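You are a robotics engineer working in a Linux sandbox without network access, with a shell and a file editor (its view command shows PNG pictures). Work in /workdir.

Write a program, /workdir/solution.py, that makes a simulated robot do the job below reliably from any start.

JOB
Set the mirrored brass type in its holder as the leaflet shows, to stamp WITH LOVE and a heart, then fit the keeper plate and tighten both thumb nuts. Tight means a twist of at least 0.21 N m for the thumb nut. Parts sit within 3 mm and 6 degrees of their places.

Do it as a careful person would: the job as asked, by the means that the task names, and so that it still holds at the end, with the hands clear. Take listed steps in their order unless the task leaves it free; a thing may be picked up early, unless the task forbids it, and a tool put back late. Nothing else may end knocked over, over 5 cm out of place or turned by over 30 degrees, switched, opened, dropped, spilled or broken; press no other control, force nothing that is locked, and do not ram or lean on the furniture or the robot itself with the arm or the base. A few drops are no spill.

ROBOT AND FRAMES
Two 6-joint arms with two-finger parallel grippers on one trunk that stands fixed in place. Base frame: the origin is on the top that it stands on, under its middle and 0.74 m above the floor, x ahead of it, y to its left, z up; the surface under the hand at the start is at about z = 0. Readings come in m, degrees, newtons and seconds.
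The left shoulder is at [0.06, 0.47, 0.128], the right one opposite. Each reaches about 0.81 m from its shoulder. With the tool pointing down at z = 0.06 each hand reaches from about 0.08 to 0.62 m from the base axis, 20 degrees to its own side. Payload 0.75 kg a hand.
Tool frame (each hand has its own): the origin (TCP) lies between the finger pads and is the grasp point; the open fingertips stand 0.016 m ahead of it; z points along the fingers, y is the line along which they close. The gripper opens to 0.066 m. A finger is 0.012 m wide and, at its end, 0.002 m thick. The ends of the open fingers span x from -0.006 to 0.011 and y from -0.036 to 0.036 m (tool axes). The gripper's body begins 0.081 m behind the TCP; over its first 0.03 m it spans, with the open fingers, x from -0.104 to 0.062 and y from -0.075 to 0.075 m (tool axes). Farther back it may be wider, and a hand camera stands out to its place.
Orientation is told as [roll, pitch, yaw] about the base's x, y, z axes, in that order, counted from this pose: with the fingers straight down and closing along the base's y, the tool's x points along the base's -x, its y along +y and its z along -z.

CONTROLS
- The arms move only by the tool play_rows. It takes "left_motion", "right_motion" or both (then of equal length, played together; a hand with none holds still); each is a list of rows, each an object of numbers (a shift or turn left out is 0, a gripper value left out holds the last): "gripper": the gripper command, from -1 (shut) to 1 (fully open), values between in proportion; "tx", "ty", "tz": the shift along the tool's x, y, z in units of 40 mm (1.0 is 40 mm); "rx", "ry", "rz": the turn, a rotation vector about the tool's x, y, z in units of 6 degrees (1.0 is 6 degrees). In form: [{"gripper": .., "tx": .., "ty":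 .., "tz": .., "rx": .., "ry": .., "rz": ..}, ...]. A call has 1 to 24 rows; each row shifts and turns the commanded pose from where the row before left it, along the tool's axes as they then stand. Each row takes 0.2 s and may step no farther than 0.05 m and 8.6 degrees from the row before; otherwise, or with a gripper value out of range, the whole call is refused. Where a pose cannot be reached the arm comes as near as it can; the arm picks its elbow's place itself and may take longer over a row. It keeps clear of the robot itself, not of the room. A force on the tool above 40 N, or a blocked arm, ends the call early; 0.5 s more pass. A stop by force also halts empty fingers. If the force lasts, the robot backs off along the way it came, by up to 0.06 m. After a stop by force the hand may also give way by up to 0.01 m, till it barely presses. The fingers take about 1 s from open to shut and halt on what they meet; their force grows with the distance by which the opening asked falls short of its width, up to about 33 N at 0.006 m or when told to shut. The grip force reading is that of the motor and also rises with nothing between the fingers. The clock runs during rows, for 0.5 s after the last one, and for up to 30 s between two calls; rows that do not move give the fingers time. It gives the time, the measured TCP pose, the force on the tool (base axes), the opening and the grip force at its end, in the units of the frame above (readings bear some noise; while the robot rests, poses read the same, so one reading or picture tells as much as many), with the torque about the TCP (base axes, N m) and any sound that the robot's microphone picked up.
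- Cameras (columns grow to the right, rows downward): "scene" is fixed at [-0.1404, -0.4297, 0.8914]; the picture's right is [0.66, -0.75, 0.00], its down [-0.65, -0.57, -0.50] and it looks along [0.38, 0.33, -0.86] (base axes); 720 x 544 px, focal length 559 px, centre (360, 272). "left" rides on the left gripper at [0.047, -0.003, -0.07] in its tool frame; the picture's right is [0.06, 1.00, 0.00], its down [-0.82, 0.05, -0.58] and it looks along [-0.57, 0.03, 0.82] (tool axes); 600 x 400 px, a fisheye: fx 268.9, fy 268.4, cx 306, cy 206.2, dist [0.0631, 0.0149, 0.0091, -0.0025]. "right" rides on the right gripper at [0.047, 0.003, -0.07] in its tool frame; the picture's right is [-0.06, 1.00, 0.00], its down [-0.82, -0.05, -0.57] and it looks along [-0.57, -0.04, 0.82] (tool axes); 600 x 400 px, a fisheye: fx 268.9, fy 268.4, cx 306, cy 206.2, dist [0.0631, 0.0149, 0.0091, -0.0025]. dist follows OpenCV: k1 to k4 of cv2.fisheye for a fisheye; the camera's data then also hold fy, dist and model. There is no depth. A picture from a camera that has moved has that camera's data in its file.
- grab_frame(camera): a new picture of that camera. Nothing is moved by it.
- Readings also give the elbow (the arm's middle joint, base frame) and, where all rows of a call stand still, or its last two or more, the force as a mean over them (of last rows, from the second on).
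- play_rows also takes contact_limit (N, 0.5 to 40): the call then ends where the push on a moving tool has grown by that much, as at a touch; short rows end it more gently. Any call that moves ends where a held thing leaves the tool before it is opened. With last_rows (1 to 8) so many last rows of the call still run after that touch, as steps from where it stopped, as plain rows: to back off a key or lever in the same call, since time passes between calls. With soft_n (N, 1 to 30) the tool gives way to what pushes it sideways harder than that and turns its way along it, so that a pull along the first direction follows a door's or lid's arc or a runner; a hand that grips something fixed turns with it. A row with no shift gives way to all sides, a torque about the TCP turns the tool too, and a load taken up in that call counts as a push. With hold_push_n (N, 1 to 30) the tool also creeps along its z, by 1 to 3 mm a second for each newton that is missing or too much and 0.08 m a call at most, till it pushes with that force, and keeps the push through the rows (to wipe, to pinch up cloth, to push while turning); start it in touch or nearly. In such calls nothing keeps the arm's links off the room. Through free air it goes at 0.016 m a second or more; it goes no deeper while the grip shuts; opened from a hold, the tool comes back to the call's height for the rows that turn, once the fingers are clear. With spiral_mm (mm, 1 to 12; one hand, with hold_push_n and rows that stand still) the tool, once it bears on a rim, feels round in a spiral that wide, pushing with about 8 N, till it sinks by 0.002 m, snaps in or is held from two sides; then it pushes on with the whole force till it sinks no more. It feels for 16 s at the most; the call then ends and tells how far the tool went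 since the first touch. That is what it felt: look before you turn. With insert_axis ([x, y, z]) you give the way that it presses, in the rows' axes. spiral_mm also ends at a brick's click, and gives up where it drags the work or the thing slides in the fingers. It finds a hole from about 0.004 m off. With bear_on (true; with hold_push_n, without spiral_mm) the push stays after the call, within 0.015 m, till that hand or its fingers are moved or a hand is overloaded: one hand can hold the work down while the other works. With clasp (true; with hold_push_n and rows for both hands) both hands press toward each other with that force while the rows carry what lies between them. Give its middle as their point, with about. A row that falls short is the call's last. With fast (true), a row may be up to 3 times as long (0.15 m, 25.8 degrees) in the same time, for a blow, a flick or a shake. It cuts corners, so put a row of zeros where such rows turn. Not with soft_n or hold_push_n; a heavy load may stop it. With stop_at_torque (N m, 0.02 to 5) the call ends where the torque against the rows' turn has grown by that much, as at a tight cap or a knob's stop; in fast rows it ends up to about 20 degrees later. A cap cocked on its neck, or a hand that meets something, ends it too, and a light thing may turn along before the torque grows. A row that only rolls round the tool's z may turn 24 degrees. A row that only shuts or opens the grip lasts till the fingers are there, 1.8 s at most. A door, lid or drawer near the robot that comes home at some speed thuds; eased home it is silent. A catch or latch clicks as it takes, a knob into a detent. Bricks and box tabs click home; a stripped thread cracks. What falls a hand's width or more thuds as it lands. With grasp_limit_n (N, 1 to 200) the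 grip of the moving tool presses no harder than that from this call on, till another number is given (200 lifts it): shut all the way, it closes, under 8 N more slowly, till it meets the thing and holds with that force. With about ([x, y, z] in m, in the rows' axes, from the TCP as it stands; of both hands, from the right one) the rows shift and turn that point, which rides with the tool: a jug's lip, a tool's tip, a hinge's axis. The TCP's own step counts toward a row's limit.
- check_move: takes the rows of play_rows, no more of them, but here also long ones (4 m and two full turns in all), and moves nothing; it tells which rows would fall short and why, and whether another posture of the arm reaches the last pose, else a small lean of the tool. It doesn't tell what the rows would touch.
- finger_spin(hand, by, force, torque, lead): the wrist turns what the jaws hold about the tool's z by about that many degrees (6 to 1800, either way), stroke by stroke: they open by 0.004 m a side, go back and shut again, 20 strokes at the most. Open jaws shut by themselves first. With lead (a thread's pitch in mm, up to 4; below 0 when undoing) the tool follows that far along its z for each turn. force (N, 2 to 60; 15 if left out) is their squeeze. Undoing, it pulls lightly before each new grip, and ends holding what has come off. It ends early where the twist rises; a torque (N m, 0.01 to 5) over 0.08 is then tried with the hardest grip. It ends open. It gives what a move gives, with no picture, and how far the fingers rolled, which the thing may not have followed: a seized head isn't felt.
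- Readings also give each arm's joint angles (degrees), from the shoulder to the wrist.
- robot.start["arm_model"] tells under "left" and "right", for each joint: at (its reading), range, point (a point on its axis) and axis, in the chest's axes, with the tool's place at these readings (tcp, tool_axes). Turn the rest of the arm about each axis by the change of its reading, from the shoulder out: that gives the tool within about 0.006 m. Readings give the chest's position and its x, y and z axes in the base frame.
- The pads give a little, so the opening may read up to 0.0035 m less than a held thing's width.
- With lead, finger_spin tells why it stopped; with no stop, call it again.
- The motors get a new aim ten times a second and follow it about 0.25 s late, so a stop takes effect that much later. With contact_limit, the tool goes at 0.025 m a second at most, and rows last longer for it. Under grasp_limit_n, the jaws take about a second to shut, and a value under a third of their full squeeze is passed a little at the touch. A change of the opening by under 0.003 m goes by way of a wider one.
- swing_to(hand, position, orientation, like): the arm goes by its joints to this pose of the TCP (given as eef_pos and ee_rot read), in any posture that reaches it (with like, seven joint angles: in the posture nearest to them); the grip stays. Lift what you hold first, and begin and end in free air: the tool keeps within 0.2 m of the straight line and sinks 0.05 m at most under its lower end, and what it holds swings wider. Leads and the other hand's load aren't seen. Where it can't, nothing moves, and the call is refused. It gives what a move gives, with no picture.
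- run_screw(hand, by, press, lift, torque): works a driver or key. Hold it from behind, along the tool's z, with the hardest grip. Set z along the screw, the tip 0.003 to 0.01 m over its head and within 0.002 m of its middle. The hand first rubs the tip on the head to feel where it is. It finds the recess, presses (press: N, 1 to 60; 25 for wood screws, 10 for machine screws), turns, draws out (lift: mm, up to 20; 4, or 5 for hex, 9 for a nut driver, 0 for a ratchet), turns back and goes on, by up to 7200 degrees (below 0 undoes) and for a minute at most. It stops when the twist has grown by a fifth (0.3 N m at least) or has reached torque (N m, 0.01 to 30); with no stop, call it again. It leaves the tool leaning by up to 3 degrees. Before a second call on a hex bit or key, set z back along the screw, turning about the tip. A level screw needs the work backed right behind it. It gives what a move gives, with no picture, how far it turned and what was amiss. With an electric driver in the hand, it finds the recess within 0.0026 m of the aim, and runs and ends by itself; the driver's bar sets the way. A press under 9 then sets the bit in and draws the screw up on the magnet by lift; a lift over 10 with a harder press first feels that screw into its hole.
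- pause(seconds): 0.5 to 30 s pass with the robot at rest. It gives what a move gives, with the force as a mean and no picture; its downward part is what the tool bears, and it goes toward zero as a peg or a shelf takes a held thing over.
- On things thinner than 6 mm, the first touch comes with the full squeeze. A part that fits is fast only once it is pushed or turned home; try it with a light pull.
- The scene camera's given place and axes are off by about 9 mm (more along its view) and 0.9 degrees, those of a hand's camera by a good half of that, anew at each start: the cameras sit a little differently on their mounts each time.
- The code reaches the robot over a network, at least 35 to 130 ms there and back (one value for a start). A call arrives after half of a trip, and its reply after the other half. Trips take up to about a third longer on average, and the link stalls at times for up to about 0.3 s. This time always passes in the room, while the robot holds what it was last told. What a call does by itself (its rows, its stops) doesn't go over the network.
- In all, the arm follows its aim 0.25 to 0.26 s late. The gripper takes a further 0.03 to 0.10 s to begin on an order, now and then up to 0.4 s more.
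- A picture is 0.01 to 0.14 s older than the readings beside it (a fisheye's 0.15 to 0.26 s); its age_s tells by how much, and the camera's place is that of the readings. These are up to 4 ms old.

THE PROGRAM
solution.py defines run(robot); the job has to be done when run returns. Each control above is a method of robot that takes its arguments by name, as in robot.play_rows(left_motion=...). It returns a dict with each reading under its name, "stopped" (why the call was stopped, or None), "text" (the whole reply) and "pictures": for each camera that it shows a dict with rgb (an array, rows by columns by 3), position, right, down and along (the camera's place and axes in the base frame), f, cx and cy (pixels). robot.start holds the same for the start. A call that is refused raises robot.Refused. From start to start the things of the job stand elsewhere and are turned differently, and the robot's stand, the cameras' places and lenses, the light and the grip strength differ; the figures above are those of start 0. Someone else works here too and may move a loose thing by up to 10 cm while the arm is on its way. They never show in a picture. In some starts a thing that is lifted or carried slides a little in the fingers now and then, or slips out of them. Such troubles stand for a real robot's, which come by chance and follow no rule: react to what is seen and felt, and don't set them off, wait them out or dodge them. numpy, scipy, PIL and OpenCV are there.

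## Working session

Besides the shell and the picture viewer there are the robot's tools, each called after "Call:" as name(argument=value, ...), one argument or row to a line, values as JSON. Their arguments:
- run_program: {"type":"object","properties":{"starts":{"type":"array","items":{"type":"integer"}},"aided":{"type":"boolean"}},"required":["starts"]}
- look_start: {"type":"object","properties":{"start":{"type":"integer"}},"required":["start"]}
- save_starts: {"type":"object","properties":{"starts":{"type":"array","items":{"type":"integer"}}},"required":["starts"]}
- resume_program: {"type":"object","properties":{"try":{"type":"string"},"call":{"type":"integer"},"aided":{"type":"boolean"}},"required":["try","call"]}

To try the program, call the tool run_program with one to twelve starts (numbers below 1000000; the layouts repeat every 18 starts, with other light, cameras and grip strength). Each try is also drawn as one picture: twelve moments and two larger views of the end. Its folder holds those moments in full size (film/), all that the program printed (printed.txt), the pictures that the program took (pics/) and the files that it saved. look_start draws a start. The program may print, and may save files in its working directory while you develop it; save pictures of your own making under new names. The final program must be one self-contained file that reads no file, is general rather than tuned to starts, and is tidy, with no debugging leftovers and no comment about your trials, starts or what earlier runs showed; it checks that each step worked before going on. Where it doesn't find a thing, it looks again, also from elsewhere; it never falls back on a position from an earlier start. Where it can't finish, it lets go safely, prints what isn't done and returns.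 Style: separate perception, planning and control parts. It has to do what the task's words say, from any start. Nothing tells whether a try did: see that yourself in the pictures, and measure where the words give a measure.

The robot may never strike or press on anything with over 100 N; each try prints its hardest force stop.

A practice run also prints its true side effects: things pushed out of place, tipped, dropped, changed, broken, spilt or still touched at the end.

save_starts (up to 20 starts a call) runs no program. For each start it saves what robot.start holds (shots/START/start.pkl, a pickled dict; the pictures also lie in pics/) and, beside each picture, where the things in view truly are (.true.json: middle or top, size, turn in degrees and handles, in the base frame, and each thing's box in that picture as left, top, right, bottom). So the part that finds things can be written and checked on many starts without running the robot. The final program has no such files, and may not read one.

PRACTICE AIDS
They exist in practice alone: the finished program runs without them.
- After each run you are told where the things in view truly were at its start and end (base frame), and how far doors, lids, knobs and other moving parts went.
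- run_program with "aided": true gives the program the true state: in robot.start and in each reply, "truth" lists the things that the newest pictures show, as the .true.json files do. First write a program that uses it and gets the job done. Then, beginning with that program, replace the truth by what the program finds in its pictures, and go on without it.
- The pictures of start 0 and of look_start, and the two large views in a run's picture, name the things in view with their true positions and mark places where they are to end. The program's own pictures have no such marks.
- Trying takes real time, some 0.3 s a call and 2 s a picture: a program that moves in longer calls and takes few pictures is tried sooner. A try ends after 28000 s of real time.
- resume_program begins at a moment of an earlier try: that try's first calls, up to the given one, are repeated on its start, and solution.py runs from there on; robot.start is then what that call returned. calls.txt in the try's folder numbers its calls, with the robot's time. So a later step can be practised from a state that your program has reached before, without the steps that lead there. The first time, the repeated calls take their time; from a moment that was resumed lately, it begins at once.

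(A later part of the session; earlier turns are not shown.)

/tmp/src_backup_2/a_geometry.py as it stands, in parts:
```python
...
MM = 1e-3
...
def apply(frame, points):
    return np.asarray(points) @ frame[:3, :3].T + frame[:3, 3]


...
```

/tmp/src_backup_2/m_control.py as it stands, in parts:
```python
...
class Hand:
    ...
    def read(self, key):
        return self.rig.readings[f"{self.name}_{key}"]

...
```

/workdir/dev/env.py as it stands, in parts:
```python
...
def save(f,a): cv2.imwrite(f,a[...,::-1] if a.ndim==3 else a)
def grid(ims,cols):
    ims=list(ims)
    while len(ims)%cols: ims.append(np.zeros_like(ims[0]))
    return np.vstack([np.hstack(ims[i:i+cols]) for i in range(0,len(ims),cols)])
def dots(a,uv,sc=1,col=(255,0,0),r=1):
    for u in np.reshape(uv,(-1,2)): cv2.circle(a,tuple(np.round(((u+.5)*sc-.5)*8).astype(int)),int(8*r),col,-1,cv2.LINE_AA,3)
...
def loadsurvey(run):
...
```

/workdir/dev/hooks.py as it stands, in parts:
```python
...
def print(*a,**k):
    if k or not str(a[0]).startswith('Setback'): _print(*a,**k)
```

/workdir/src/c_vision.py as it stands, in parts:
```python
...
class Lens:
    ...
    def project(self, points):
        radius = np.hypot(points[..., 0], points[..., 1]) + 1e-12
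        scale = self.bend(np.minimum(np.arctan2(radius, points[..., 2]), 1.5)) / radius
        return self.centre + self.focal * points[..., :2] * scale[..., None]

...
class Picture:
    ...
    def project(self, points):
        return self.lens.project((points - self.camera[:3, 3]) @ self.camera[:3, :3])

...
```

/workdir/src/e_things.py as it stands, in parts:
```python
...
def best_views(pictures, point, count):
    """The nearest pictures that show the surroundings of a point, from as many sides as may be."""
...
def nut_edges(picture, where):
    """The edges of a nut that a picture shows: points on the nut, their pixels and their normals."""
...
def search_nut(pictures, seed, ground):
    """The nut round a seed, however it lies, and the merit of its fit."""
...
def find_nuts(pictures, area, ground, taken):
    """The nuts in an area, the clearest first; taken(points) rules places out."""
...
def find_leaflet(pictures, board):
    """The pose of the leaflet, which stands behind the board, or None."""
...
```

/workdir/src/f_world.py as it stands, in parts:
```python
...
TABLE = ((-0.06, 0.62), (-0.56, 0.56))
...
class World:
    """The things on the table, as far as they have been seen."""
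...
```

```bash
cd /workdir; cat src/n_skills.py
```

```text
# ======================================================================================
# Control: handling things
# ======================================================================================

# Places (for the left hand), yaw, pitch and roll from which each hand looks over the table.
SURVEY = [((0.30, 0.32, 0.20), 0, 10, 0), ((0.35, 0.26, 0.16), 0, 0, 0), ((0.33, 0.08, 0.16), 0, 0, 0),
          ((0.21, 0.07, 0.15), 0, 10, 0), ((0.17, 0.24, 0.20), 0, 15, 0), ((0.26, 0.27, 0.16), 90, 0, 0),
          ((0.23, 0.04, 0.11), 90, 0, 0), ((0.26, 0.16, 0.14), -45, 0, 25), ((0.24, 0.10, 0.11), -90, 0, 0),
          ((0.24, 0.17, 0.15), -170, 0, 0), ((0.20, 0.27, 0.17), -90, 0, 0)]
PARKED = (0.24, 0.40, 0.20), 0, 0, 0
GIVE = 1 * MM  # by about this much the opening reads less than the width of what is held


class Missing(Setback):
    """A thing is not where it was thought to be."""

    def __init__(self, thing, message):
        super().__init__(f"the {thing.name or 'block'} {message}")
        self.thing = thing


def station(hand, place, yaw, pitch, roll):
    """A tool pose that is given for the left hand, mirrored for the right one."""
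    return tool_pose(np.array(place) * [1, hand.side, 1], hand.side * yaw * DEG, pitch * DEG,
                     hand.side * roll * DEG)


def survey(rig, lift):
    """Pictures of the whole table; the hands start high or parked, and end parked."""
    def go(hand, view):
        goal = hand.eye.joints(raised(station(hand, *view), lift))
        hand.follow(sweep(hand.eye, [hand.joints, goal], hand.skin), opening=FULL_OPENING, rest=1)

    pictures = []
    go(rig.hands[1], PARKED)
    for hand in rig.hands:
        for view in SURVEY:
            go(hand, view)
            pictures.append(hand.look())
        go(hand, PARKED)
    return pictures


def around(point, reach):
    return [(value - reach, value + reach) for value in point[:2]]


class Handler:
    """Takes things, carries them and puts them down, and keeps the world up to date."""

    def __init__(self, rig, world):
        self.rig, self.hands, self.world = rig, rig.hands, world
        self.origin = None  # the pose from which the last thing was taken

    def park(self, hand):
        target = station(hand, *PARKED)
        if length(hand.tool[:3, 3] - target[:3, 3]) > 30 * MM:
            self.go(hand, target)

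    def go(self, hand, target):
        thing = hand.held and hand.held.thing
        hand.rise()
        route = plan_route(Room(self.world, [thing]), hand, target, hand.skin,
                           0.6 if thing is self.world.keeper else 1.0)
        hand.follow(route, opening=None if thing else FULL_OPENING, rest=1)

    def hover(self, hand, tool):
        """Brings a hand over a tool pose and takes a picture there."""
        for other in self.hands:
            if other is not hand:
                self.park(other)
        target = lifted(tool, hand.skin)
        self.go(hand, target)
        if length(hand.tool[:3, 3] - target[:3, 3]) > 6 * MM:
            hand.move(target, rest=1)
        if length(hand.tool[:3, 3] - target[:3, 3]) > 6 * MM:
            hand.failed.append(tool)
            raise Setback(f"the {hand.name} arm fell short")
        return hand.look()

    def look_at(self, point, count, distance=0.2):
        views = plan_views(Room(self.world), self.hands, point, count, distance)
        return [self.hover(hand, tool) for hand, tool in sorted(views, key=lambda view: view[0].side)]

    def approach(self, move):
        """Measures a thing from over it; gives the Move that fits what was seen, or None."""
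        thing = move.grip.thing
        tool = thing.pose @ move.grip.tool
        picture = self.hover(move.hand, tool)
        confirmed, thing.confirmed = thing.confirmed, False
        if not self.world.examine(thing, picture) and not confirmed:
            move.hand.failed.append(tool)
            raise Missing(thing, "is not where it was")
        self.world.examine_around(thing, picture)
        return Planner(self.world, self.hands, thing, []).renew(move, tool)

    def grasp(self, move):
        """Comes down on a thing from over it and shuts the fingers on it."""
        hand, grip, thing = move.hand, move.grip, move.grip.thing
        tool = thing.pose @ grip.tool
        hand.failed.append(tool)
        hand.move(lifted(tool, hand.skin), opening=move.opening, rest=1)
        if move.opening < grip.width + 12 * MM:
            top = apply(thing.pose, thing.shape.corners())[..., 2].max()
            over = raised(tool, top + 8 * MM - apply(tool, FINGER)[:, 2].min())
            hand.move(over)
            if abs(step_between(over, hand.tool)[1]) > 0.7 * MM:
                hand.move(over)
        hand.move(tool, touch=True)
        log('pick', thing.name, hand.name, f'ease {move.ease:.2f} open {move.opening*1e3:.0f} lean {tilt_of(-tool[:3,2])/DEG:.0f} err', step_between(tool, hand.tool)/([MM]*3+[DEG]*3))
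        if hand.tool[2, 3] > tool[2, 3] + 2 * MM:
            hand.move(tool, touch=True)
        if hand.tool[2, 3] > tool[2, 3] + 5.5 * MM:
            raise Setback(f"the {hand.name} hand does not get down to the {thing.name or 'block'}")
        reached = inverse(thing.pose) @ hand.tool
        hand.grip(0)
        log('  width', f'{(hand.opening-grip.width)*1e3:.1f}', hand.read('gripper_force'))
        if abs(hand.opening + GIVE - grip.width) > (1.4 if thing.shape in (LETTER, BLANK) else 3) * MM:
            hand.grip(move.opening)
            raise Missing(thing, "is not between the fingers")
        x, _, z = step_between(grip.tool, reached)[:3]
        hand.held = Grip(thing, grip.tool @ shift(x, 0, z), grip.width, grip.square, 0)
        hand.failed.pop()

    def pick(self, move):
        self.grasp(move)
        self.origin = move.grip.thing.pose
        self.world.forget(move.grip.thing)
        move.hand.rise()
        self.check_hold(move.hand)

    def check_hold(self, hand):
        thing = hand.held.thing
        thing.pose = hand.carried
        if hand.opening < hand.held.width - GIVE - 5 * MM:
            hand.held = None
            raise Missing(thing, "has slipped out")

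    def measure_held(self, hand, picture):
        """Measures how the held thing sits in the fingers; false if it is not seen there."""
        self.check_hold(hand)
        thing = hand.held.thing
        seen = examine_held(thing, picture)
        log('  held', seen, step_between(hand.held.tool, inverse(thing.pose) @ hand.tool)/([MM]*3+[DEG]*3))
        hand.held.tool = inverse(thing.pose) @ hand.tool
        return seen

    def bring(self, hand, where):
        """Carries the held thing over a pose and measures it there."""
        picture = self.hover(hand, where @ hand.held.tool)
        self.measure_held(hand, picture)
        return picture

    def let_go(self, hand, where):
        """Opens the fingers on a thing that has come to rest at a pose, and goes up."""
        grip = hand.held
        hand.grip(grip.width + RELEASE)
        hand.held, grip.thing.pose, grip.thing.views = None, where, []
        hand.rise()

    def put_down(self, hand, where):
        thing = hand.held.thing
        self.bring(hand, where)
        hand.carry(raised(where, 20 * MM), raised(where, 4 * MM))
        hand.carry(raised(where, -1 * MM), step=3 * MM, touch=True)
        if hand.carried[2, 3] > where[2, 3] + 1.5 * MM:
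            hand.carry(raised(where, -2 * MM), step=3 * MM, touch=True)
        log('put', thing.name, where[:3, 3]/MM, step_between(where, hand.carried)/([MM]*3+[DEG]*3))
        if hand.carried[2, 3] > where[2, 3] + 7 * MM:
            hand.failed.append(where @ hand.held.tool)
            raise Setback(f"something is in the way of the {thing.name or 'block'}")
        if thing is not self.world.keeper:
            self.world.loose.append(thing)
        self.let_go(hand, where)


def slanted(seat, side, edge, height, angle):
    """The keeper tipped about one long edge of its window, which is so many millimetres aside and up."""
    return (shift(side * edge * MM, 0, RAIL_TOP + height * MM) @ pose(rot_y(side * angle * DEG))
            @ shift(-side * WINDOW_HALF, 0, -RAIL_TOP) @ seat)


class Fitter(Handler):
    """Fits things to the holder. Seats are poses in its frame; offsets from them are in millimetres."""

    # The keeper dips one edge of its window beside the row, lines the blocks up with it and levels out.
    COMB = (12.5, 32, 28), (12.5, 20, 28), (7, 19.5, 28), (7, 19.3, 14), (7.3, 19, 0)
    SPARE = np.array([0, 0.6])  # a block is set a little to the left, as the next one may push it back
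    NUT_OPENING = 38 * MM
    FLAT = 45 * DEG  # from one of the nut's eight flats to the next
    TIGHT = 0.29  # N m; this leaves the 0.21 N m wanted after the wrist's friction and the noise of the reading

    def __init__(self, rig, world):
        super().__init__(rig, world)
        self.row_checks = 2  # how often a check of the row is still to be tried

    def offset(self, hand, seat):
        return ((inverse(self.world.holder.pose) @ hand.carried)[:3, 3] - seat[:3, 3]) / MM

    def steer(self, hand, seat, *offsets, **options):
        """Carries the held thing through offsets from its seat; gives the offset that it reaches."""
        hand.carry(*(self.world.holder.pose @ shift(*np.array(offset) * MM) @ seat for offset in offsets), **options)
        log('   steer', np.array(offsets[-1]), self.offset(hand, seat), step_between(self.world.holder.pose @ seat, hand.carried)[3:] / DEG, hand.read('contact_force')[2])
        return self.offset(hand, seat)

    def line_up(self, hand, seat, offset, within):
        for _ in range(4):
            if (np.abs(self.steer(hand, seat, offset, step=6 * MM) - offset) < within).all():
                return

    def thread_on(self, hand, seat, spots, above, below):
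        """Lowers the held thing at one spot after another till it goes down; gives that spot or None."""
        for spot in spots:
            if self.steer(hand, seat, (*spot, above), (*spot, below), step=3 * MM, touch=True)[2] < below + 3:
                return spot
        return None

    def present(self, hand, seat):
        """Carries the held thing over a seat, and measures both it and the holder."""
        picture = self.bring(hand, self.world.holder.pose @ seat)
        if not self.world.examine_holder(picture, [hand.held.thing]):
            raise Missing(self.world.holder, "is not where it was")
        return picture

    def misread(self, hand, picture):
        """Reads the letter of the held block once more; true if it clearly is not as was thought."""
        block = hand.held.thing
        seen = copy.copy(block)
        lead = self.world.name_block(seen, [picture])
        facing = seen.pose[:3, 0] @ block.pose[:3, 0]
        log('  in hand', seen.name, round(lead, 2), round(facing, 2))
        if lead < 0.5 or seen.name == block.name and (facing > 0.7 or block.name in SYMMETRIC):
            return False
        change = inverse(block.pose) @ seen.pose
        block.name, block.pose, self.origin = seen.name, seen.pose, self.origin @ change
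        hand.held.tool = inverse(change) @ hand.held.tool
        return True

    def shift_home(self, hand, seat, lift):
        """Shifts a block that is held in the slot to its seat, lifted by so much, and lets it go."""
        aim = self.SPARE
        for within in 0.5, 0.6, 0.8, 1.0, 1.3:
            reached = self.steer(hand, seat, (*aim, lift), (*aim, -1), step=2 * MM, touch=True)[:2]
            if (np.abs(reached - self.SPARE) < (2 * within, within)).all():
                break
            aim = aim - 0.4 * (reached - self.SPARE)
        self.let_go(hand, self.world.holder.pose @ shift(*reached * MM, 0) @ seat)

    def set_block(self, hand, seat):
        world, block = self.world, hand.held.thing
        picture = self.present(hand, shift(0, 3 * MM, 0) @ seat)
        if self.misread(hand, picture):
            raise Setback("the block in the hand is another, or turned another way, than it seemed")
        world.examine_row(picture, world.row[-1:])
        taken = world.seat(world.row[-1])[1, 3] + BLOCK_HALF if world.row else -SLOT_HALF
        least, most = (np.array([taken + BLOCK_HALF, SLOT_HALF - BLOCK_HALF]) - seat[1, 3]) / MM
        aside = min(least + 3, most - 1.5)
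        self.line_up(hand, seat, (0, least + 4, 40), (1.8, 1.8, 3))
        self.steer(hand, seat, (0, least + 4, 22), (0, aside, 12), step=8 * MM)
        spots = [(x, aside + y) for x, y in ((0, 0), (0, 0), (1, 0), (-1, 0), (0, -1), (2, -1), (-2, -1), (0, -2))]
        if self.thread_on(hand, seat, spots, 11.5, 2.3) is None:
            raise Setback(f"the {block.name} does not go into the slot")
        world.row.append(block)
        self.shift_home(hand, seat, 3.5)
        picture = hand.look()
        world.examine_holder(picture)
        unseen = world.examine_row(picture, world.row)
        log('  row', [b.name for b in unseen], *[f"{b.name}:{(world.seat(b)[:2,3]-slot_pose(i)[:2,3])*1e3}{(heading(world.seat(b)[:3,0])/DEG+90)%180-90:.0f}" for i, b in enumerate(world.row)])
        if block in unseen and all(world.examine_row(view, [block]) for view in self.look_at(block.middle, 2, 0.14)):
            raise Missing(block, "does not stand in the slot")

    def measure_row(self):
        """How far along the slot each letter stands from its place, as the mean of two views."""
        world, views = self.world, []
        for picture in self.look_at(apply(world.holder.pose, (SLOT_FLOOR + GLYPH_TOP) * UP), 2, 0.14):
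            if world.examine_holder(picture):
                unseen = world.examine_row(picture, world.row)
                views.append([world.seat(block)[1, 3] - slot_pose(index)[1, 3]
                              if block.shape is LETTER and block not in unseen else None
                              for index, block in enumerate(world.row)])
                log('  misses', *['-' if m is None else f'{m / MM:.1f}' for m in views[-1]])
        if not views:
            raise Missing(world.holder, "is not where it was")
        seen = ([miss for miss in misses if miss is not None] for misses in zip(*views))
        return {index: np.mean(misses) for index, misses in enumerate(seen) if misses}

    def even_row(self):
        """Checks the row; blocks that have been pushed along the slot are shifted back."""
        world = self.world
        for _ in range(3):
            misses = self.measure_row()
            worst = max(misses.values(), key=abs, default=0)
            if abs(worst) < 2.1 * MM:
                return
            # The block that stands first in the way back takes the others along.
            index = (max if worst > 0 else min)(i for i, miss in misses.items() if miss * np.sign(worst) > 1.3 * MM)
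            block = world.row[index]
            moves = Planner(world, self.hands, block, []).moves(block.pose, True)
            if not moves:
                break
            hand = moves[0].hand
            picture = self.hover(hand, block.pose @ moves[0].grip.tool)
            world.examine_holder(picture)
            world.examine_row(picture, [block])
            try:
                self.grasp(moves[0])
            except Missing:
                continue
            self.shift_home(hand, slot_pose(index) @ pose(rot_z(0 if world.seat(block)[0, 0] > 0 else 180 * DEG)), 0.5)
        print("The row could not be made even.")

    def find_keeper(self):
        if not self.world.examine_keeper(self.look_at(self.world.keeper.middle, 2, 0.17)):
            raise Missing(self.world.keeper, "is not where it was")

    def fit_keeper(self, hand, seat):
        world, self.row_checks = self.world, 2
        along = (world.seat(world.row[0])[1, 3] + world.seat(world.row[-1])[1, 3]) / 2 / MM
        room = Room(world, [world.keeper])
        side = max((1, -1), key=lambda side: room.ease(
            hand.eye, world.holder.pose @ slanted(seat, side, *self.COMB[1]) @ hand.held.tool))
        for attempt, nudge in enumerate((0, 0, 1.2, -1.2, 0, 2.2, -2.2)):
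            before = hand.held.tool
            pictures = [self.bring(hand, world.holder.pose @ shift(55 * MM, 0, 0) @ seat)]
            if abs(hand.held.tool[1, 2]) > math.sin(8 * DEG):
                break
            pictures.append(self.hover(hand, world.holder.pose @ raised(seat, 42 * MM) @ hand.held.tool))
            unseen = world.examine_row(pictures[0], world.examine_row(pictures[1], world.row))
            log('  row', [b.name for b in unseen], *[f"{b.name}:{(world.seat(b)[:2,3]-slot_pose(i)[:2,3])*1e3}" for i, b in enumerate(world.row)])
            if len(unseen) > 7:
                raise Missing(world.holder, "is not where it was")
            # An end of the keeper that was held up by the row has to go farther out.
            tipped = rotation_vector(seat @ before @ inverse(seat @ hand.held.tool))[0]
            log('  keeper', attempt, side, along, tipped / DEG)
            along += 1.3 * np.sign(tipped) if attempt and abs(tipped) > 1.2 * DEG else 0
            stages = [shift(0, (along + nudge) * MM, 0) @ slanted(seat, side, *stage) for stage in self.COMB]
            hand.carry(world.holder.pose @ raised(stages[0], 8 * MM))
            self.line_up(hand, stages[0], (0, 0, 0), (1.5, 1.2, 2))
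            hand.carry(*(world.holder.pose @ stage for stage in stages[1:]), step=3 * MM, touch=True)
            log('  combed', self.offset(hand, seat), hand.read('contact_force')[2])
            spots = [(x, y + (along + nudge) / 2) for x, y in ((0, 0), (1, 0), (-1, 0), (0, 1.2), (0, -1.2))]
            spot = self.thread_on(hand, seat, spots, 19, 11) if self.offset(hand, seat)[2] < 21.3 else None
            # The fingertips meet the rails before the keeper does.
            if spot and any(self.steer(hand, seat, (*spot, 1), step=3 * MM, touch=True)[2] < height for height in (4, 7)):
                world.fitted.append(world.keeper)
                self.let_go(hand, world.holder.pose @ seat)
                return
        raise Setback("the keeper does not go over the row and the studs")

    def start_nut(self, hand, seat):
        """Puts the held nut on a stud. It is measured at each try, as a miss may tip it in the fingers."""
        world, nut = self.world, hand.held.thing
        ring = [(math.cos(angle), math.sin(angle)) for angle in np.arange(5) * 144 * DEG]
        for spot in [(0, 0)] * 2 + [(radius * x, radius * y) for radius in (1.4, 2.6) for x, y in ring]:
            if not self.measure_held(hand, self.present(hand, seat)) or tilt_of(-hand.held.tool[:3, 2]) > 20 * DEG:
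                raise Setback("the nut sits askew in the fingers")
            self.line_up(hand, seat, (*spot, 4), (0.8, 0.8, 2))
            if self.steer(hand, seat, (*spot, -5.5), step=3 * MM, touch=True)[2] > -2.5:
                continue
            if self.measure_held(hand, hand.look()):
                miss = step_between(world.holder.pose @ seat, nut.pose)
                log('  sits', miss / ([MM] * 3 + [DEG] * 3))
                if length(miss[:2]) < 3.5 * MM and miss[2] < -2.5 * MM and length(miss[3:5]) < 8 * DEG:
                    world.fitted.append(nut)
                    world.travel[nut] = THREAD_LENGTH
                    return self.let_go(hand, world.holder.pose @ seat)
        raise Setback("the nut does not go onto the stud")

    def inspect_nut(self, nut):
        """Looks from several sides at how a nut lies."""
        pictures = self.look_at(nut.middle, 3, 0.13)
        found, merit = search_nut(pictures, nut.middle, self.world.ground)
        log('  inspect', round(merit, 2), found and found.middle / MM, found and round(tilt_of(found.pose[:3, 2]) / DEG))
        if merit < 0.6:
            raise Missing(nut, "is not where it was")
        nut.pose, nut.sure = found.pose, True
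        self.world.add_nut(nut)

    def find_nut(self, hand, nut, wrist):
        """Measures the holder and a nut from over its stud; false if the nut is not seen to sit square."""
        picture = self.hover(hand, over_nut(hand.eye, self.world.on_stud(nut), wrist))
        if not self.world.examine_holder(picture):
            raise Missing(self.world.holder, "is not where it was")
        return self.world.examine_nut(picture, nut)

    def pinch_nut(self, hand, nut, aside=0.0):
        """Shuts the fingers on a nut on its stud, with the wrist as it stands."""
        tool = over_nut(hand.eye, nut.pose, hand.joints[5]) @ shift(-aside, 0, 0)
        for _ in range(2):
            if length(hand.tool[:3, 3] - tool[:3, 3]) > 1.5 * MM:
                hand.move(tool, opening=self.NUT_OPENING, touch=True)
        hand.grip(0)
        log('  pinch', step_between(tool, hand.tool)[:3] / MM, round(hand.opening / MM, 1))
        width = hand.opening
        if abs(width - 25.5 * MM) > 3.5 * MM:
            hand.grip(self.NUT_OPENING)
            raise Missing(nut, "is not on its stud") if width < 10 * MM else Setback("the fingers miss the nut")

    def stroke(self, hand, nut, wrist):
        """Turns a nut till the wrist has an angle, slowly where it may come home; true if it gets firm."""
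        self.pinch_nut(hand, nut)
        start = hand.joints[5]
        if wrist < start:
            firm = hand.roll(wrist - start, 12 * DEG)
        elif self.world.travel[nut] > THREAD * ((wrist - start) / (360 * DEG) + 0.7):
            firm = hand.roll(wrist - start, 20 * DEG, torque=0.2)
        else:
            firm = hand.roll(wrist - start, 4 * DEG, torque=0.1)
        self.world.run_down(nut, hand.joints[5] - start)
        log('  stroke', firm, round((hand.joints[5] - start) / DEG), round(hand.twist, 2), round(hand.opening / MM, 1), round(self.world.travel[nut] / MM, 1))
        hand.grip(self.NUT_OPENING)
        return firm

    def wind_back(self, hand, wrist):
        """Rolls the open hand back to about this angle, so that it again faces two of the nut's flats."""
        flats = math.floor((hand.joints[5] - wrist) / self.FLAT + 0.2)
        if flats > 0:
            hand.roll(-flats * self.FLAT)

    def back_off(self, hand, nut, first, last):
        """Turns a nut backward till it leaves the thread, so that it can settle square on it."""
        turns = (THREAD_LENGTH - self.world.travel[nut]) / THREAD
        for _ in range(1 + math.ceil(turns * 360 * DEG / (last - first))):
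            hand.roll(last - hand.joints[5])
            self.stroke(hand, nut, first)

    def pull_tight(self, hand, nut):
        """Turns a nut bit by bit with the middle of the pads; true once it has twice withstood enough."""
        self.pinch_nut(hand, nut, PAD[0, 3])
        twists = []
        while len(twists) < 20 and sum(twist > self.TIGHT for twist in twists) < 2 and hand.opening > 23 * MM:
            hand.roll(2.5 * DEG, rest=2)
            twists.append(hand.twist)
        log('  pulled', np.array(twists), hand.opening / MM)
        hand.grip(self.NUT_OPENING)
        return sum(twist > self.TIGHT for twist in twists) >= 2

    def tighten(self, nut):
        """Runs a nut down stroke by stroke and pulls it tight."""
        world = self.world
        hand, first, last = plan_strokes(Room(world, world.fitted), self.hands, world.on_stud(nut))
        log('  strokes', hand.name, round(first / DEG), round(last / DEG))
        if not self.find_nut(hand, nut, first) and world.travel[nut] > THREAD_LENGTH / 2:
            self.inspect_nut(nut)
            if nut not in world.fitted:
                raise Setback("the nut does not sit on its stud")
            self.find_nut(hand, nut, first)
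            self.back_off(hand, nut, first, last)
            self.find_nut(hand, nut, first)
        turns = max(world.travel[nut], 0) / THREAD + 2
        for _ in range(math.ceil(turns * 360 * DEG / (last - first))):
            self.wind_back(hand, first)
            if self.stroke(hand, nut, last):
                self.wind_back(hand, first)
                self.find_nut(hand, nut, hand.joints[5])
                if self.pull_tight(hand, nut):
                    break
        else:
            self.inspect_nut(nut)
            raise Setback("the nut does not get tight")
        if world.travel[nut] > THREAD_LENGTH / 2:
            self.back_off(hand, nut, first, last)
            raise Setback("the nut jams above the keeper")
        world.tight.append(nut)
```

```bash
cd /workdir/dev; cat build.sh hooks.py m_a.py m_f.py env.py ed.py lg.sh sm.sh; for f in n8 n10 n11 v5; do echo "--- $f"; cat $f.py; done
```

```text
#!/bin/sh
# usage: build.sh [dev main]   (without: the final program)
cd /workdir; if [ -n "$1" ]; then cat src/[a-y]_*.py dev/hooks.py dev/$1 > solution.py; else cat src/[a-y]_*.py > solution.py; fi; python3 -m py_compile solution.py && rm -rf __pycache__ && wc -l solution.py


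# ---- dev hooks
import os,sys,pickle,time,json,glob,copy,traceback
np.set_printoptions(linewidth=220,precision=2,suppress=True)
_LOG=open('log.txt','a'); _PICS=[]; _DATA={}; _N=[0]; _RIG=[]
def log(*a):
    print(f"[{_N[0]} t={_RIG[0].readings['t']:.0f} cpu={time.process_time():.0f}]" if _RIG else '',*a,file=_LOG,flush=True)
_call=Rig.call
def _c(self,control,**a):
    if not _RIG: _RIG.append(self)
    r=_call(self,control,**a); _N[0]+=1
    if r['stopped'] or control not in('play_rows','grab_frame') or 'sound' in r['text'].lower() or 'hear' in r['text'].lower(): log(control,{k:v for k,v in a.items() if 'motion' not in k},'STOP' if r['stopped'] else '',r['stopped'],'|',' / '.join(l for l in r['text'].split('\n') if not l.startswith(('left_','right_','chest','t:')))[:700])
    return r
Rig.call=_c
_look=Hand.look
def _l(self):
    p=_look(self); p.n=_N[0]; p.hand=self.name; _PICS.append((p.n,self.name,p.joints,p.opening,_DATA.get('tag'))); return p
Hand.look=_l
def _short(n): return n.replace('letter ','').replace(' type block','').replace('steel type ','').replace('black ','').replace('thumb ','').replace(' plate','')
def _truth():
    s=int(os.getcwd().split('start')[-1].split('_')[0]); d={}
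    for f in glob.glob(f'/workdir/shots/{s%18}/pics/*.true.json'):
        for t in json.load(open(f))['things']:
            k=_short(t['name']); d[k+str(t['centre'][1]) if k=='nut' or k[:4]=='type' else k]=t
    return d
def _dump(**k):
    _DATA.update(k); rig=_RIG[0]
    pickle.dump(dict(_DATA,pics=_PICS,start=_DATA.get('start0') or {k:v for k,v in rig.robot.start.items() if k not in('truth',)},eyes={h.name:(h.eye.values,h.eye.mount) for h in rig.hands}),open('dump.pkl','wb'))
def _state(job):
    w=job.world; th=list(dict.fromkeys([w.holder,w.keeper]+w.loose+w.row+w.fitted+[h.held.thing for h in job.hands if h.held])); ix=lambda L:[th.index(t) for t in L]
    return dict(n=_N[0],things=[(next(k for k in('HOLDER','KEEPER','LETTER','BLANK','NUT') if globals()[k] is t.shape),t.pose,t.name,t.sure) for t in th],loose=ix(w.loose),row=ix(w.row),fitted=ix(w.fitted),board=w.board,leaflet=w.leaflet,anchor=w.anchor,tight=ix(w.tight),travel={th.index(k):v for k,v in w.travel.items() if k in th},
        hands=[(h.eye.values,h.eye.mount,h.eye.balance,h.lead,h.held and(th.index(h.held.thing),h.held.tool,h.held.width,h.held.square)) for h in job.hands])
_CK={}
def _check(job):
    _CK[_N[0]]=_state(job); pickle.dump(_CK,open('ck.pkl','wb'))
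def _restore(st,hands):
    for h,(v,m,wd,ld,_) in zip(hands,st['hands']): h.eye.set(v); h.eye.mount,h.lead=m,ld; h.eye.balance=wd if np.ndim(wd) else h.eye.balance
    w=World(dict(board=st['board'],holder=np.eye(4),keeper=np.eye(4)),st['leaflet'],[apply(h.eye.base,h.eye.linkage.shoulder) for h in hands]); th=[]
    for k,p,n,su in st['things']: th.append(Thing(globals()[k],p,n)); th[-1].sure=su
    w.holder,w.keeper=th[:2]; w.anchor=st.get('anchor',w.holder.pose); w.travel={th[k]:v for k,v in st.get('travel',{}).items()}; w.tight=[th[i] for i in st.get('tight',[])]; w.loose,w.row,w.fitted=([th[i] for i in st[k]] for k in('loose','row','fitted'))
    for h,x in zip(hands,st['hands']): h.held=x[4] and Grip(th[x[4][0]],*x[4][1:],0)
    return w
def _begin(robot):
    "rig and world, from a checkpoint when resumed (dev/resume.txt: run folder and call)"
    if robot.start['t']>1:
        run,n=open('/workdir/dev/resume.txt').read().split(); D=pickle.load(open(f'/workdir/runs/{run}/dump.pkl','rb')); now=robot.start
        class R: start=D['start']
        rig=Rig(R); rig.robot=robot; rig.readings=dict(D['start'],**now); _RIG.append(rig); _N[0]=int(n); _DATA['start0']=D['start']; rig.call('pause',seconds=.5)
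        return rig,_restore(pickle.load(open(f'/workdir/runs/{run}/ck.pkl','rb'))[int(n)],rig.hands)
    rig=Rig(robot); _DATA['tag']='survey'; w=explore(rig); _DATA['tag']='job'; return rig,w
_MOV=[]; _DATA['mov']=_MOV; _send=Hand.send; _follow=Hand.follow
def _s(self,rows,**o):
    if not hasattr(self,'cmd'): self.cmd=self.read_pose()
    q0=self.joints; cs=[self.linkage.solve(self.cmd)]
    for r in rows:
        self.cmd=self.cmd@step_pose(np.array([r.get(k,0) for k in("tx","ty","tz","rx","ry","rz")])*([.04]*3+[6*DEG]*3)); cs.append(self.linkage.solve(self.cmd))
    try: return _send(self,rows,**o)
    finally: _MOV.append(dict(n=_N[0],hand=self.name,q0=q0,q1=self.joints,cs=np.array(cs),lead=self.lead.copy(),held=bool(self.held),fast=o.get('fast'),**self.__dict__.pop('info',{})))
def _f(self,goals,**o):
    self.info=dict(goal=goals[-1],touch=o.get('touch',False),rest=o.get('rest',0)); _follow(self,goals,**o)
Hand.send=_s; Hand.follow=_f
_print=print
def print(*a,**k):
    if k or not str(a[0]).startswith('Setback'): _print(*a,**k)
_step=Job.step
def _st(self):
    _check(self); _dump(); _step(self)
Job.step=_st
def run(robot):
    try:
        rig,world=_begin(robot); job=Job(rig,world); log('world',[(t.name,np.round(t.middle*1e3).astype(int).tolist(),round(tilt_of(t.pose[:3,2])/DEG)) for t in world.loose])
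        job.work(); job.leave(); log('END',job.undone()); print('END',job.undone()); _check(job)
    except Exception: log(traceback.format_exc()); print('EXC')
    _dump()
# resume before the keeper: spoil the row, cock the first nut
def _tr(rig):
    r=rig.robot.grab_frame(camera='scene'); _N[0]+=1
    tr=r.get('truth') or []; tr=tr['things'] if isinstance(tr,dict) else tr; hy=[t for t in tr if 'holder' in t['name']][0]['centre'][1]
    ys=sorted(t['centre'][1]-hy for t in tr if 'block' in t['name'] and t['centre'][2]>.033)
    return np.round((np.array(ys)-(np.arange(len(ys))-4.5)*.0143)*1e3,1),' '.join(f"{_short(t['name'])[-6:][0].upper()}{np.round(np.array(t['centre'])*1e3).astype(int).tolist()}{t['yaw']:.0f}/{t['tilt']}".replace(', ',',') for t in tr if 'nut' in t['name'] or 'holder' in t['name'] or 'keeper' in t['name'])
_step=Job.step
def _st(self):
    _check(self); _dump(); log('TRUTH',*_tr(self.rig)); _step(self)
Job.step=_st
_sn=Job.start_nut
def _s2(self,hand,seat): _sn(self,hand,shift(*(((.0027,0),(0,.0027))[len(self.world.fitted)-1]),0)@seat)
Job.start_nut=_s2
def run(robot):
    try:
        rig,world=_begin(robot); job=Job(rig,world)
        b=world.row[-1]; m=Planner(world,job.hands,b,[]).moves(b.pose,True)[0]; job.hover(m.hand,b.pose@m.grip.tool); job.grasp(m); job.shift_home(m.hand,shift(0,-.005,0)@slot_pose(9),.5)
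        job.work(); job.leave(); log('END',job.undone(),*_tr(rig)); print('END',job.undone()); _check(job)
    except Exception: log(traceback.format_exc()); print('EXC')
    _dump()
import os; os.environ['OPENBLAS_NUM_THREADS']='1'
import glob,pickle,json,sys,time,os
for _f in sorted(glob.glob('/workdir/src/[a-y]_*.py')): exec(compile(open(_f).read(),_f,'exec'))
np.set_printoptions(linewidth=220,precision=2,suppress=True,sign=" ",floatmode="fixed")
def rd(r,h): a=np.array(r[h+'_ee_rot'])*DEG; return tool_pose(r[h+'_eef_pos'],a[2],a[1],a[0])
def save(f,a): cv2.imwrite(f,a[...,::-1] if a.ndim==3 else a)
def grid(ims,cols):
    ims=list(ims)
    while len(ims)%cols: ims.append(np.zeros_like(ims[0]))
    return np.vstack([np.hstack(ims[i:i+cols]) for i in range(0,len(ims),cols)])
def dots(a,uv,sc=1,col=(255,0,0),r=1):
    for u in np.reshape(uv,(-1,2)): cv2.circle(a,tuple(np.round(((u+.5)*sc-.5)*8).astype(int)),int(8*r),col,-1,cv2.LINE_AA,3)
def short(n): return n.replace('letter ','').replace(' type block','').replace('steel type ','').replace('black ','').replace('thumb ','').replace(' plate','')
def truth(s):
    d={}
    for f in glob.glob(f'/workdir/shots/{s%18}/pics/*.true.json'):
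        for t in json.load(open(f))['things']:
            k=short(t['name']); d[k+str(t['centre'][1]) if k in('nut','type') or k[:4]=='type' else k]=t
    if 'keeper' in d:
        kx,ky,_=d['keeper']['centre']
        for k,(x,y) in dict(s=(.01,.2),n=(-.045,.2),a=(-.1,.23)).items(): d.setdefault(k,dict(centre=[kx+x,ky+y,.025],yaw=-90,tilt=0,foot_top_z=[.008,.042]))
    return d
def load5(s):
    log=pickle.load(open(f'/workdir/runs/005_start{s}/log.pkl','rb')); st=log[0][2]; last=st
    eyes={h:Eye(Linkage(st,h),st['pictures'][h],rd(st,h)) for h in('left','right')}; P={h:[] for h in eyes}
    for name,kw,r in log[1:]:
        if name=='grab_frame':
            h=kw['camera']; P[h].append(Picture(r['pictures'][h]['rgb'],eyes[h],eyes[h].linkage.solve(rd(last,h)),last[h+'_gripper_width']))
        elif 'left_eef_pos' in r: last=r
    return eyes,P
def loadrun(run,cal=True,tags=None):
    "dump, eyes, pictures of a run"
    D=pickle.load(open(f'/workdir/runs/{run}/dump.pkl','rb')); st=D['start']
    eyes={h:Eye(Linkage(st,h),st['pictures'][h],rd(st,h)) for h in('left','right')}
    if cal:
        for h,e in eyes.items(): e.set(D['eyes'][h][0]); e.mount=D['eyes'][h][1]
    P=[]; F={h:sorted(glob.glob(f'/workdir/runs/{run}/pics/*_{h}.png'),key=lambda f:int(os.path.basename(f).split('_')[0]))[1:] for h in eyes}
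    for n,h,q,w,tag in D['pics']:
        f=F[h].pop(0)
        if tags is not None and not tags(tag): continue
        p=Picture(cv2.imread(f)[...,::-1],eyes[h],q,w); p.n,p.hand,p.tag,p.file=n,h,tag,f; p.cover_fingers(); P.append(p)
    return D,eyes,P
SURV=['007_start2','007_start9','008_start1','008_start15','008_start16','008_start6','006_start4']+[f'005_start{s}' for s in(3,5,7,8,10,11)]
def loadsurvey(run):
    "calibrated survey (cached): eyes, pictures, poses, W, truth"
    s=int(run.split('start')[1]); f=f'/tmp/sv_{run}.pkl'
    if run[:3]=='005': eyes,P=load5(s); P=P['left']+P['right']
    else: D,eyes,P=loadrun(run,False,lambda t:t in('survey',None))
    if os.path.exists(f):
        ps,E,C=pickle.load(open(f,'rb'))
        for h,e in eyes.items(): e.set(E[h][0]); e.mount,e.balance=E[h][1:]
        for p,c in zip(P,C): p.camera=c; p.cover_fingers()
    else:
        ps=calibrate(list(eyes.values()),P); pickle.dump((ps,{h:(e.values,e.mount,e.balance) for h,e in eyes.items()},[p.camera for p in P]),open(f,'wb'))
    T=truth(s); kc=np.array(T['keeper']['centre']); W=pose(rot_z(heading(ps['board'][:3,0])*(s!=15))); W[:2,3]=(ps['keeper'][:3,3]-W[:3,:3]@kc)[:2]
    return eyes,P,ps,W,T
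def groundof(ps): return lambda p: np.where((np.abs(apply(inverse(ps['board']),p)[...,:2])<BOARD[1,:2]).all(-1),8*MM,0.)
def wire(a,p,shape,where,sc=1,o=(0,0),col=(255,0,0)):
    _,px,_,outer=shape.outline(p,where,False); dots(a,px[outer]-o,sc,col,.8); dots(a,px[~outer]-o,sc,(0,255,255),.6)
_h=open('/workdir/dev/hooks.py').read(); exec(_h[_h.index('def _restore'):_h.index('def _begin')])
def log(*a): print(*a)
def loadck(run,n=None,pics=False):
    "rig, world (at the last checkpoint <= n), pictures"
    D=pickle.load(open(f'/workdir/runs/{run}/dump.pkl','rb')); CK=pickle.load(open(f'/workdir/runs/{run}/ck.pkl','rb'))
    class R: start=D['start']
    rig=Rig(R); w=_restore(CK[max([k for k in CK if n is None or k<=n] or [min(CK)])],rig.hands)
    if (rig.hands[0].eye.balance==1).all():
        P=[getpic(run,p[0],rig) for p in D['pics'][:22]]
        for h in rig.hands: h.eye.fit_balance([p for p in P if p.eye is h.eye])
    return rig,w
def getpic(run,n,rig):
    D=pickle.load(open(f'/workdir/runs/{run}/dump.pkl','rb')); i=[p[0] for p in D['pics']].index(n); _,h,q,w,_=D['pics'][i]
    F=sorted(glob.glob(f'/workdir/runs/{run}/pics/*_{h}.png'),key=lambda f:int(os.path.basename(f).split('_')[0])); own=[p[0] for p in D['pics'] if p[1]==h]
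    f=F[len(F)-len(own)+own.index(n)]; p=Picture(cv2.imread(f)[...,::-1],rig.hands[h=='right'].eye,q,w); p.cover_fingers(); p.n=n; return p
def sub(f,a,b,cnt=1):
    s=open(f).read(); assert s.count(a)>=1,(f,a); open(f,'w').write(s.replace(a,b,cnt))
def between(f,a,b,new):
    s=open(f).read(); i=s.index(a); j=s.index(b,i) if b else len(s); open(f,'w').write(s[:i]+new+s[j:])
B,C,D,T,F,G,M,N,P=(f'/workdir/src/{x}.py' for x in('b_models','c_vision','d_calibrate','e_things','f_world','g_plan','m_control','n_skills','p_job'))
#!/bin/sh
# lg.sh run pattern [from] [to]: compact log lines
sed -e 's/ cpu=[0-9]*//' -e "s/finger_spin {'hand': '\(.\)[a-z]*', 'by': \([-0-9]*\)[.0-9]*, 'torque': \([.0-9]*\), [^}]*}/SPIN \1 \2 \3/" -e 's/ *fingers rolled//' -e 's/ \/ stopped.*//' -e 's/\([0-9]\.[0-9][0-9]\)[0-9]*/\1/g' -e 's/  */ /g' /workdir/runs/$1/log.txt | awk -v a=${3:-0} -v b=${4:-99999} '{n=substr($1,2)+0} n>=a&&n<=b' | grep -E "$2" | cut -c1-${W:-200}
#!/bin/sh
# sm.sh run-number: setbacks etc. of a batch
for d in /workdir/runs/$1_start*; do r=$(basename $d); echo "== $r"; W=${W:-110} /workdir/dev/lg.sh $r 'SETBACK|pulled|END|PUSHED|thud|crack|Error' | sed -e 's/ t=[0-9]*//' -e 's/SETBACK /S /' | grep -v "arm was stopped: stopped in row .*held thing\|STOP.*held thing" | awk '{k=$0; sub(/^\[[0-9]* *\]/,"",k); if(k!=p) print; p=k}' | head -${H:-14}; done
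--- n8
# nuts in surveys
exec(open('/workdir/dev/env.py').read())
for a in sys.argv[1:]:
    if '=' in a: exec(a)
S=[]
def log(*a):
    if 'seed' in a[0]: S.append(a)
for run in [a for a in sys.argv[1:] if '=' not in a] or sorted(os.path.basename(f)[3:-4] for f in glob.glob('/tmp/sv_*.pkl')):
    eyes,P,ps,W,T=loadsurvey(run); S.clear()
    w=World(ps,find_leaflet(P,ps['board']),[apply(e.base,e.linkage.shoulder) for e in eyes.values()]); t0=time.process_time(); N=find_nuts(P,TABLE,w.ground,w.taken)
    out=[]; TN={k:t for k,t in T.items() if k[:3]=='nut'}
    for a in S:
        k=min(TN,key=lambda k:length(apply(W,TN[k]['centre'])-a[1]*MM)); t=TN[k]; e=length((apply(W,t['centre'])*1e3-a[4])[:2]) if a[4] is not None else 999
        out.append(f"{a[2]:.2f}/{a[3]:.2f}"+(f" e{e:.1f} {a[5]}/{t['tilt']}" if e<20 else ' -'))
    print(run,len(N),f'{time.process_time()-t0:.0f}s',' | '.join(out),flush=True)
--- n10
exec(open('/workdir/dev/env.py').read())
for a in sys.argv[2:]: exec(a)
ims=[]; good=[]
for c in pickle.load(open(f'/tmp/nut{sys.argv[1]}.pkl','rb')):
    nut,sh=search_nut(c['views'],c['seed'],c['w'].ground); t=c['truth']
    if nut is None: continue
    sc=np.mean([nut_scores(v,nut.pose,np.zeros((1,3))) for v in nut.views]); tl=round(tilt_of(nut.pose[:3,2])/DEG)
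    e=length((t[0]-nut.middle)[:2])*1e3 if t else 0
    if t and e<4.5 and abs(tl-t[1])<8: good.append((sh,sc))
    else:
        print(c['tag'],f'{sh:.2f} {sc:.2f}',tl,(f'/{t[1]} e{e:.1f}' if t else 'false'),len(nut.views))
        if t and len(ims)<48:
          for p in nut.views:
            u=p.project(nut.middle); o=np.round(u).astype(int)-40
            im=cv2.resize(cv2.getRectSubPix(p.rgb,(80,80),tuple(o+39.5)),None,fx=2,fy=2,interpolation=cv2.INTER_CUBIC); dots(im,nut_edges(p,nut.pose)[1]-o,2,(255,0,0),.6); cv2.putText(im,c['tag'][-8:],(2,12),0,.4,(255,255,0)); ims.append(im)
    for v in c['views']: v.__dict__.pop('grain',None)
print(len(good),np.percentile(good,[0,5,25,50,100],axis=0).T)
if ims: save('/tmp/m.png',grid(ims,8))
--- n11
exec(open('/workdir/dev/env.py').read())
for a in sys.argv[1:]: exec(a)
for c in pickle.load(open(f'/tmp/nutH.pkl','rb')):
    m,t=c['truth']; p=c['views'][0]
    if t>5: continue
    P0=shift(*m[:2],c['w'].ground(m)); r=[]
    for g in P0,flipped(P0):
        W,sh=fit_nut([p],[g],square(12*MM,1.5*MM),ON_TABLE); r+=[sh,nut_scores(p,W,np.zeros((1,3)))[0]]
        if g is P0: e=length((W[:3,3]-m)[:2])*1e3
    print(c['tag'][-6:],np.array(r),f'{e:.1f} d={r[0]+r[1]-r[2]-r[3]:.2f}',end=' | ' if len(r) else '\n'); p.__dict__.pop('grain')
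--- v5
exec(open('/workdir/dev/env.py').read())
for run in (sys.argv[1:] or SURV):
    eyes,P,ps,W,T=loadsurvey(run); t0=time.process_time()
    w=World(ps,find_leaflet(P,ps['board']),[apply(e.base,e.linkage.shoulder) for e in eyes.values()]); w.take_stock(P)
    out=[]; left={k:t for k,t in T.items() if k not in('holder','keeper') and k[:3]!='typ'}
    for b in w.loose:
        k=min(T,key=lambda k:length(apply(W,T[k]['centre'])-b.middle)); t=T[k]; e=length((apply(W,t['centre'])-b.middle)[:2])*1e3; left.pop(k,None); tl=round(tilt_of(b.pose[:3,2])/DEG)
        if e>3.5 or abs(tl-t['tilt'])>3 or (b.standing and (b.name or '').lower()[:3]!=k[:3]): out.append(f"{k}:{b.name} {tl}/{t['tilt']} {e:.1f}")
    print(run,len(w.loose),f'{time.process_time()-t0:.0f}s','MISSED' if left else '',list(left),'; '.join(out),flush=True)
```

```bash
cd /workdir/dev; ls /tmp/sv_*.pkl | wc -l; (timeout 500 python3 n8.py 2>&1 | cut -c1-170 | tail -50) 
```

```text
21
005_start10 4 15s 0.95/1.45 e0.3 0/0 | 0.60/0.63 e5.1 155/0 | 0.50/0.82 - | 0.45/0.71 - | 0.44/0.88 - | 0.44/0.74 -
005_start11 2 7s 0.92/1.44 e0.2 0/0 | 0.79/1.27 e0.2 0/0
005_start3 2 7s 0.68/1.17 e0.1 0/0 | 0.53/1.00 e0.7 36/36 | 0.29/0.71 -
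005_start5 2 6s 0.87/1.35 e0.2 0/0 | 0.65/1.25 e0.4 32/34
005_start7 2 6s 0.93/1.34 e0.2 0/0 | 0.92/1.36 e0.2 0/0
007_start2 2 6s 0.87/1.43 e1.4 0/0 | 0.74/1.20 e2.1 0/0
007_start9 2 5s 0.94/1.43 e0.3 0/0 | 0.94/1.28 e0.6 0/0
008_start15 2 6s 0.77/1.27 e0.1 0/0 | 0.59/1.17 e2.4 0/0
008_start16 2 10s 0.87/1.21 e1.4 0/0 | 0.52/1.05 e0.2 12/16 | 0.29/0.80 - | 0.28/0.72 - | 0.27/0.71 - | 0.26/0.00 -
008_start6 2 6s 0.76/1.22 e0.6 0/0 | 0.65/1.18 e1.1 0/0
018_start30 2 6s 0.94/1.08 e1.0 0/0 | 0.86/1.39 e0.3 0/0
018_start33 2 6s 0.91/1.45 e1.6 0/0 | 0.67/1.34 e4.1 0/0
028_start36 2 6s 0.93/1.43 e0.1 0/0 | 0.73/1.24 e0.3 0/0
028_start37 2 6s 0.97/1.36 e0.2 0/0 | 0.70/1.11 e0.4 13/16
028_start38 2 6s 0.89/1.37 e1.4 0/0 | 0.78/1.24 e2.1 0/0
028_start39 2 5s 0.67/1.40 e0.2 0/0 | 0.65/1.06 e1.6 145/36
028_start40 2 5s 0.93/1.37 e0.1 0/0 | 0.88/1.22 e0.5 0/0
028_start41 2 6s 0.91/1.42 e0.1 0/0 | 0.73/1.13 e0.2 30/34
028_start42 2 6s 0.94/1.38 e0.4 0/0 | 0.71/1.29 e0.6 0/0
028_start43 2 5s 0.89/1.33 e0.3 0/0 | 0.87/1.37 e0.4 0/0
028_start44 2 9s 0.88/1.34 e0.1 0/0 | 0.84/0.75 e0.4 48/44 | 0.66/0.00 - | 0.43/0.61 - | 0.40/0.53 - | 0.39/0.63 -
```

```bash
cd /workdir/dev; cat > n12.py <<'E'
exec(open('/workdir/dev/env.py').read())
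S=[]
def log(*a):
    if 'seed' in a[0]: S.append(a)
ims=[]
for run,idx in (('005_start10',(1,2,4)),('028_start39',(1,)),('028_start44',(1,)),('008_start16',(1,2))):
    eyes,P,ps,W,T=loadsurvey(run); S.clear()
    w=World(ps,find_leaflet(P,ps['board']),[apply(e.base,e.linkage.shoulder) for e in eyes.values()]); N=find_nuts(P,TABLE,w.ground,w.taken)
    for i in idx:
        seed=S[i][1]*MM; nut,m=search_nut(P,seed.astype(float),w.ground); print(run,seed*1e3,nut.middle*1e3,m)
        V=best_views(P,seed,4)
        for p in V+V[:4-len(V)]:
            u=p.project(nut.middle); o=np.round(u).astype(int)-40
            im=cv2.resize(cv2.getRectSubPix(p.rgb,(80,80),tuple(o+39.5)),None,fx=2,fy=2,interpolation=cv2.INTER_CUBIC); im2=im.copy(); dots(im,nut_edges(p,nut.pose)[1]-o,2,(255,0,0),.6); cv2.putText(im,run[-8:],(2,12),0,.4,(255,255,0)); ims+=[im2,im]
save('/tmp/m.png',grid(ims,8))
E
python3 n12.py
```

```text
005_start10 [ 138.00  346.01   21.00] [ 132.16  350.78   16.85] 0.6302369067715173
005_start10 [ 618.00  487.01   15.00] [ 623.69  503.64    8.91] 0.8215190195055712
005_start10 [ 618.00  559.01   15.00] [ 626.82  564.57    7.82] 0.8759739338574358
028_start39 [ 396.00   49.00   15.00] [ 402.11   49.82   13.50] 1.0571122786995342
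028_start44 [ 444.00 -122.00   15.00] [ 445.48 -121.14   12.23] 0.7453840391535779
008_start16 [ 366.00  334.01   15.00] [ 366.50  332.71    8.62] 1.047436327782325
008_start16 [ 432.00 -176.00   15.00] [ 430.34 -174.45    9.24] 0.8039029067204873
```

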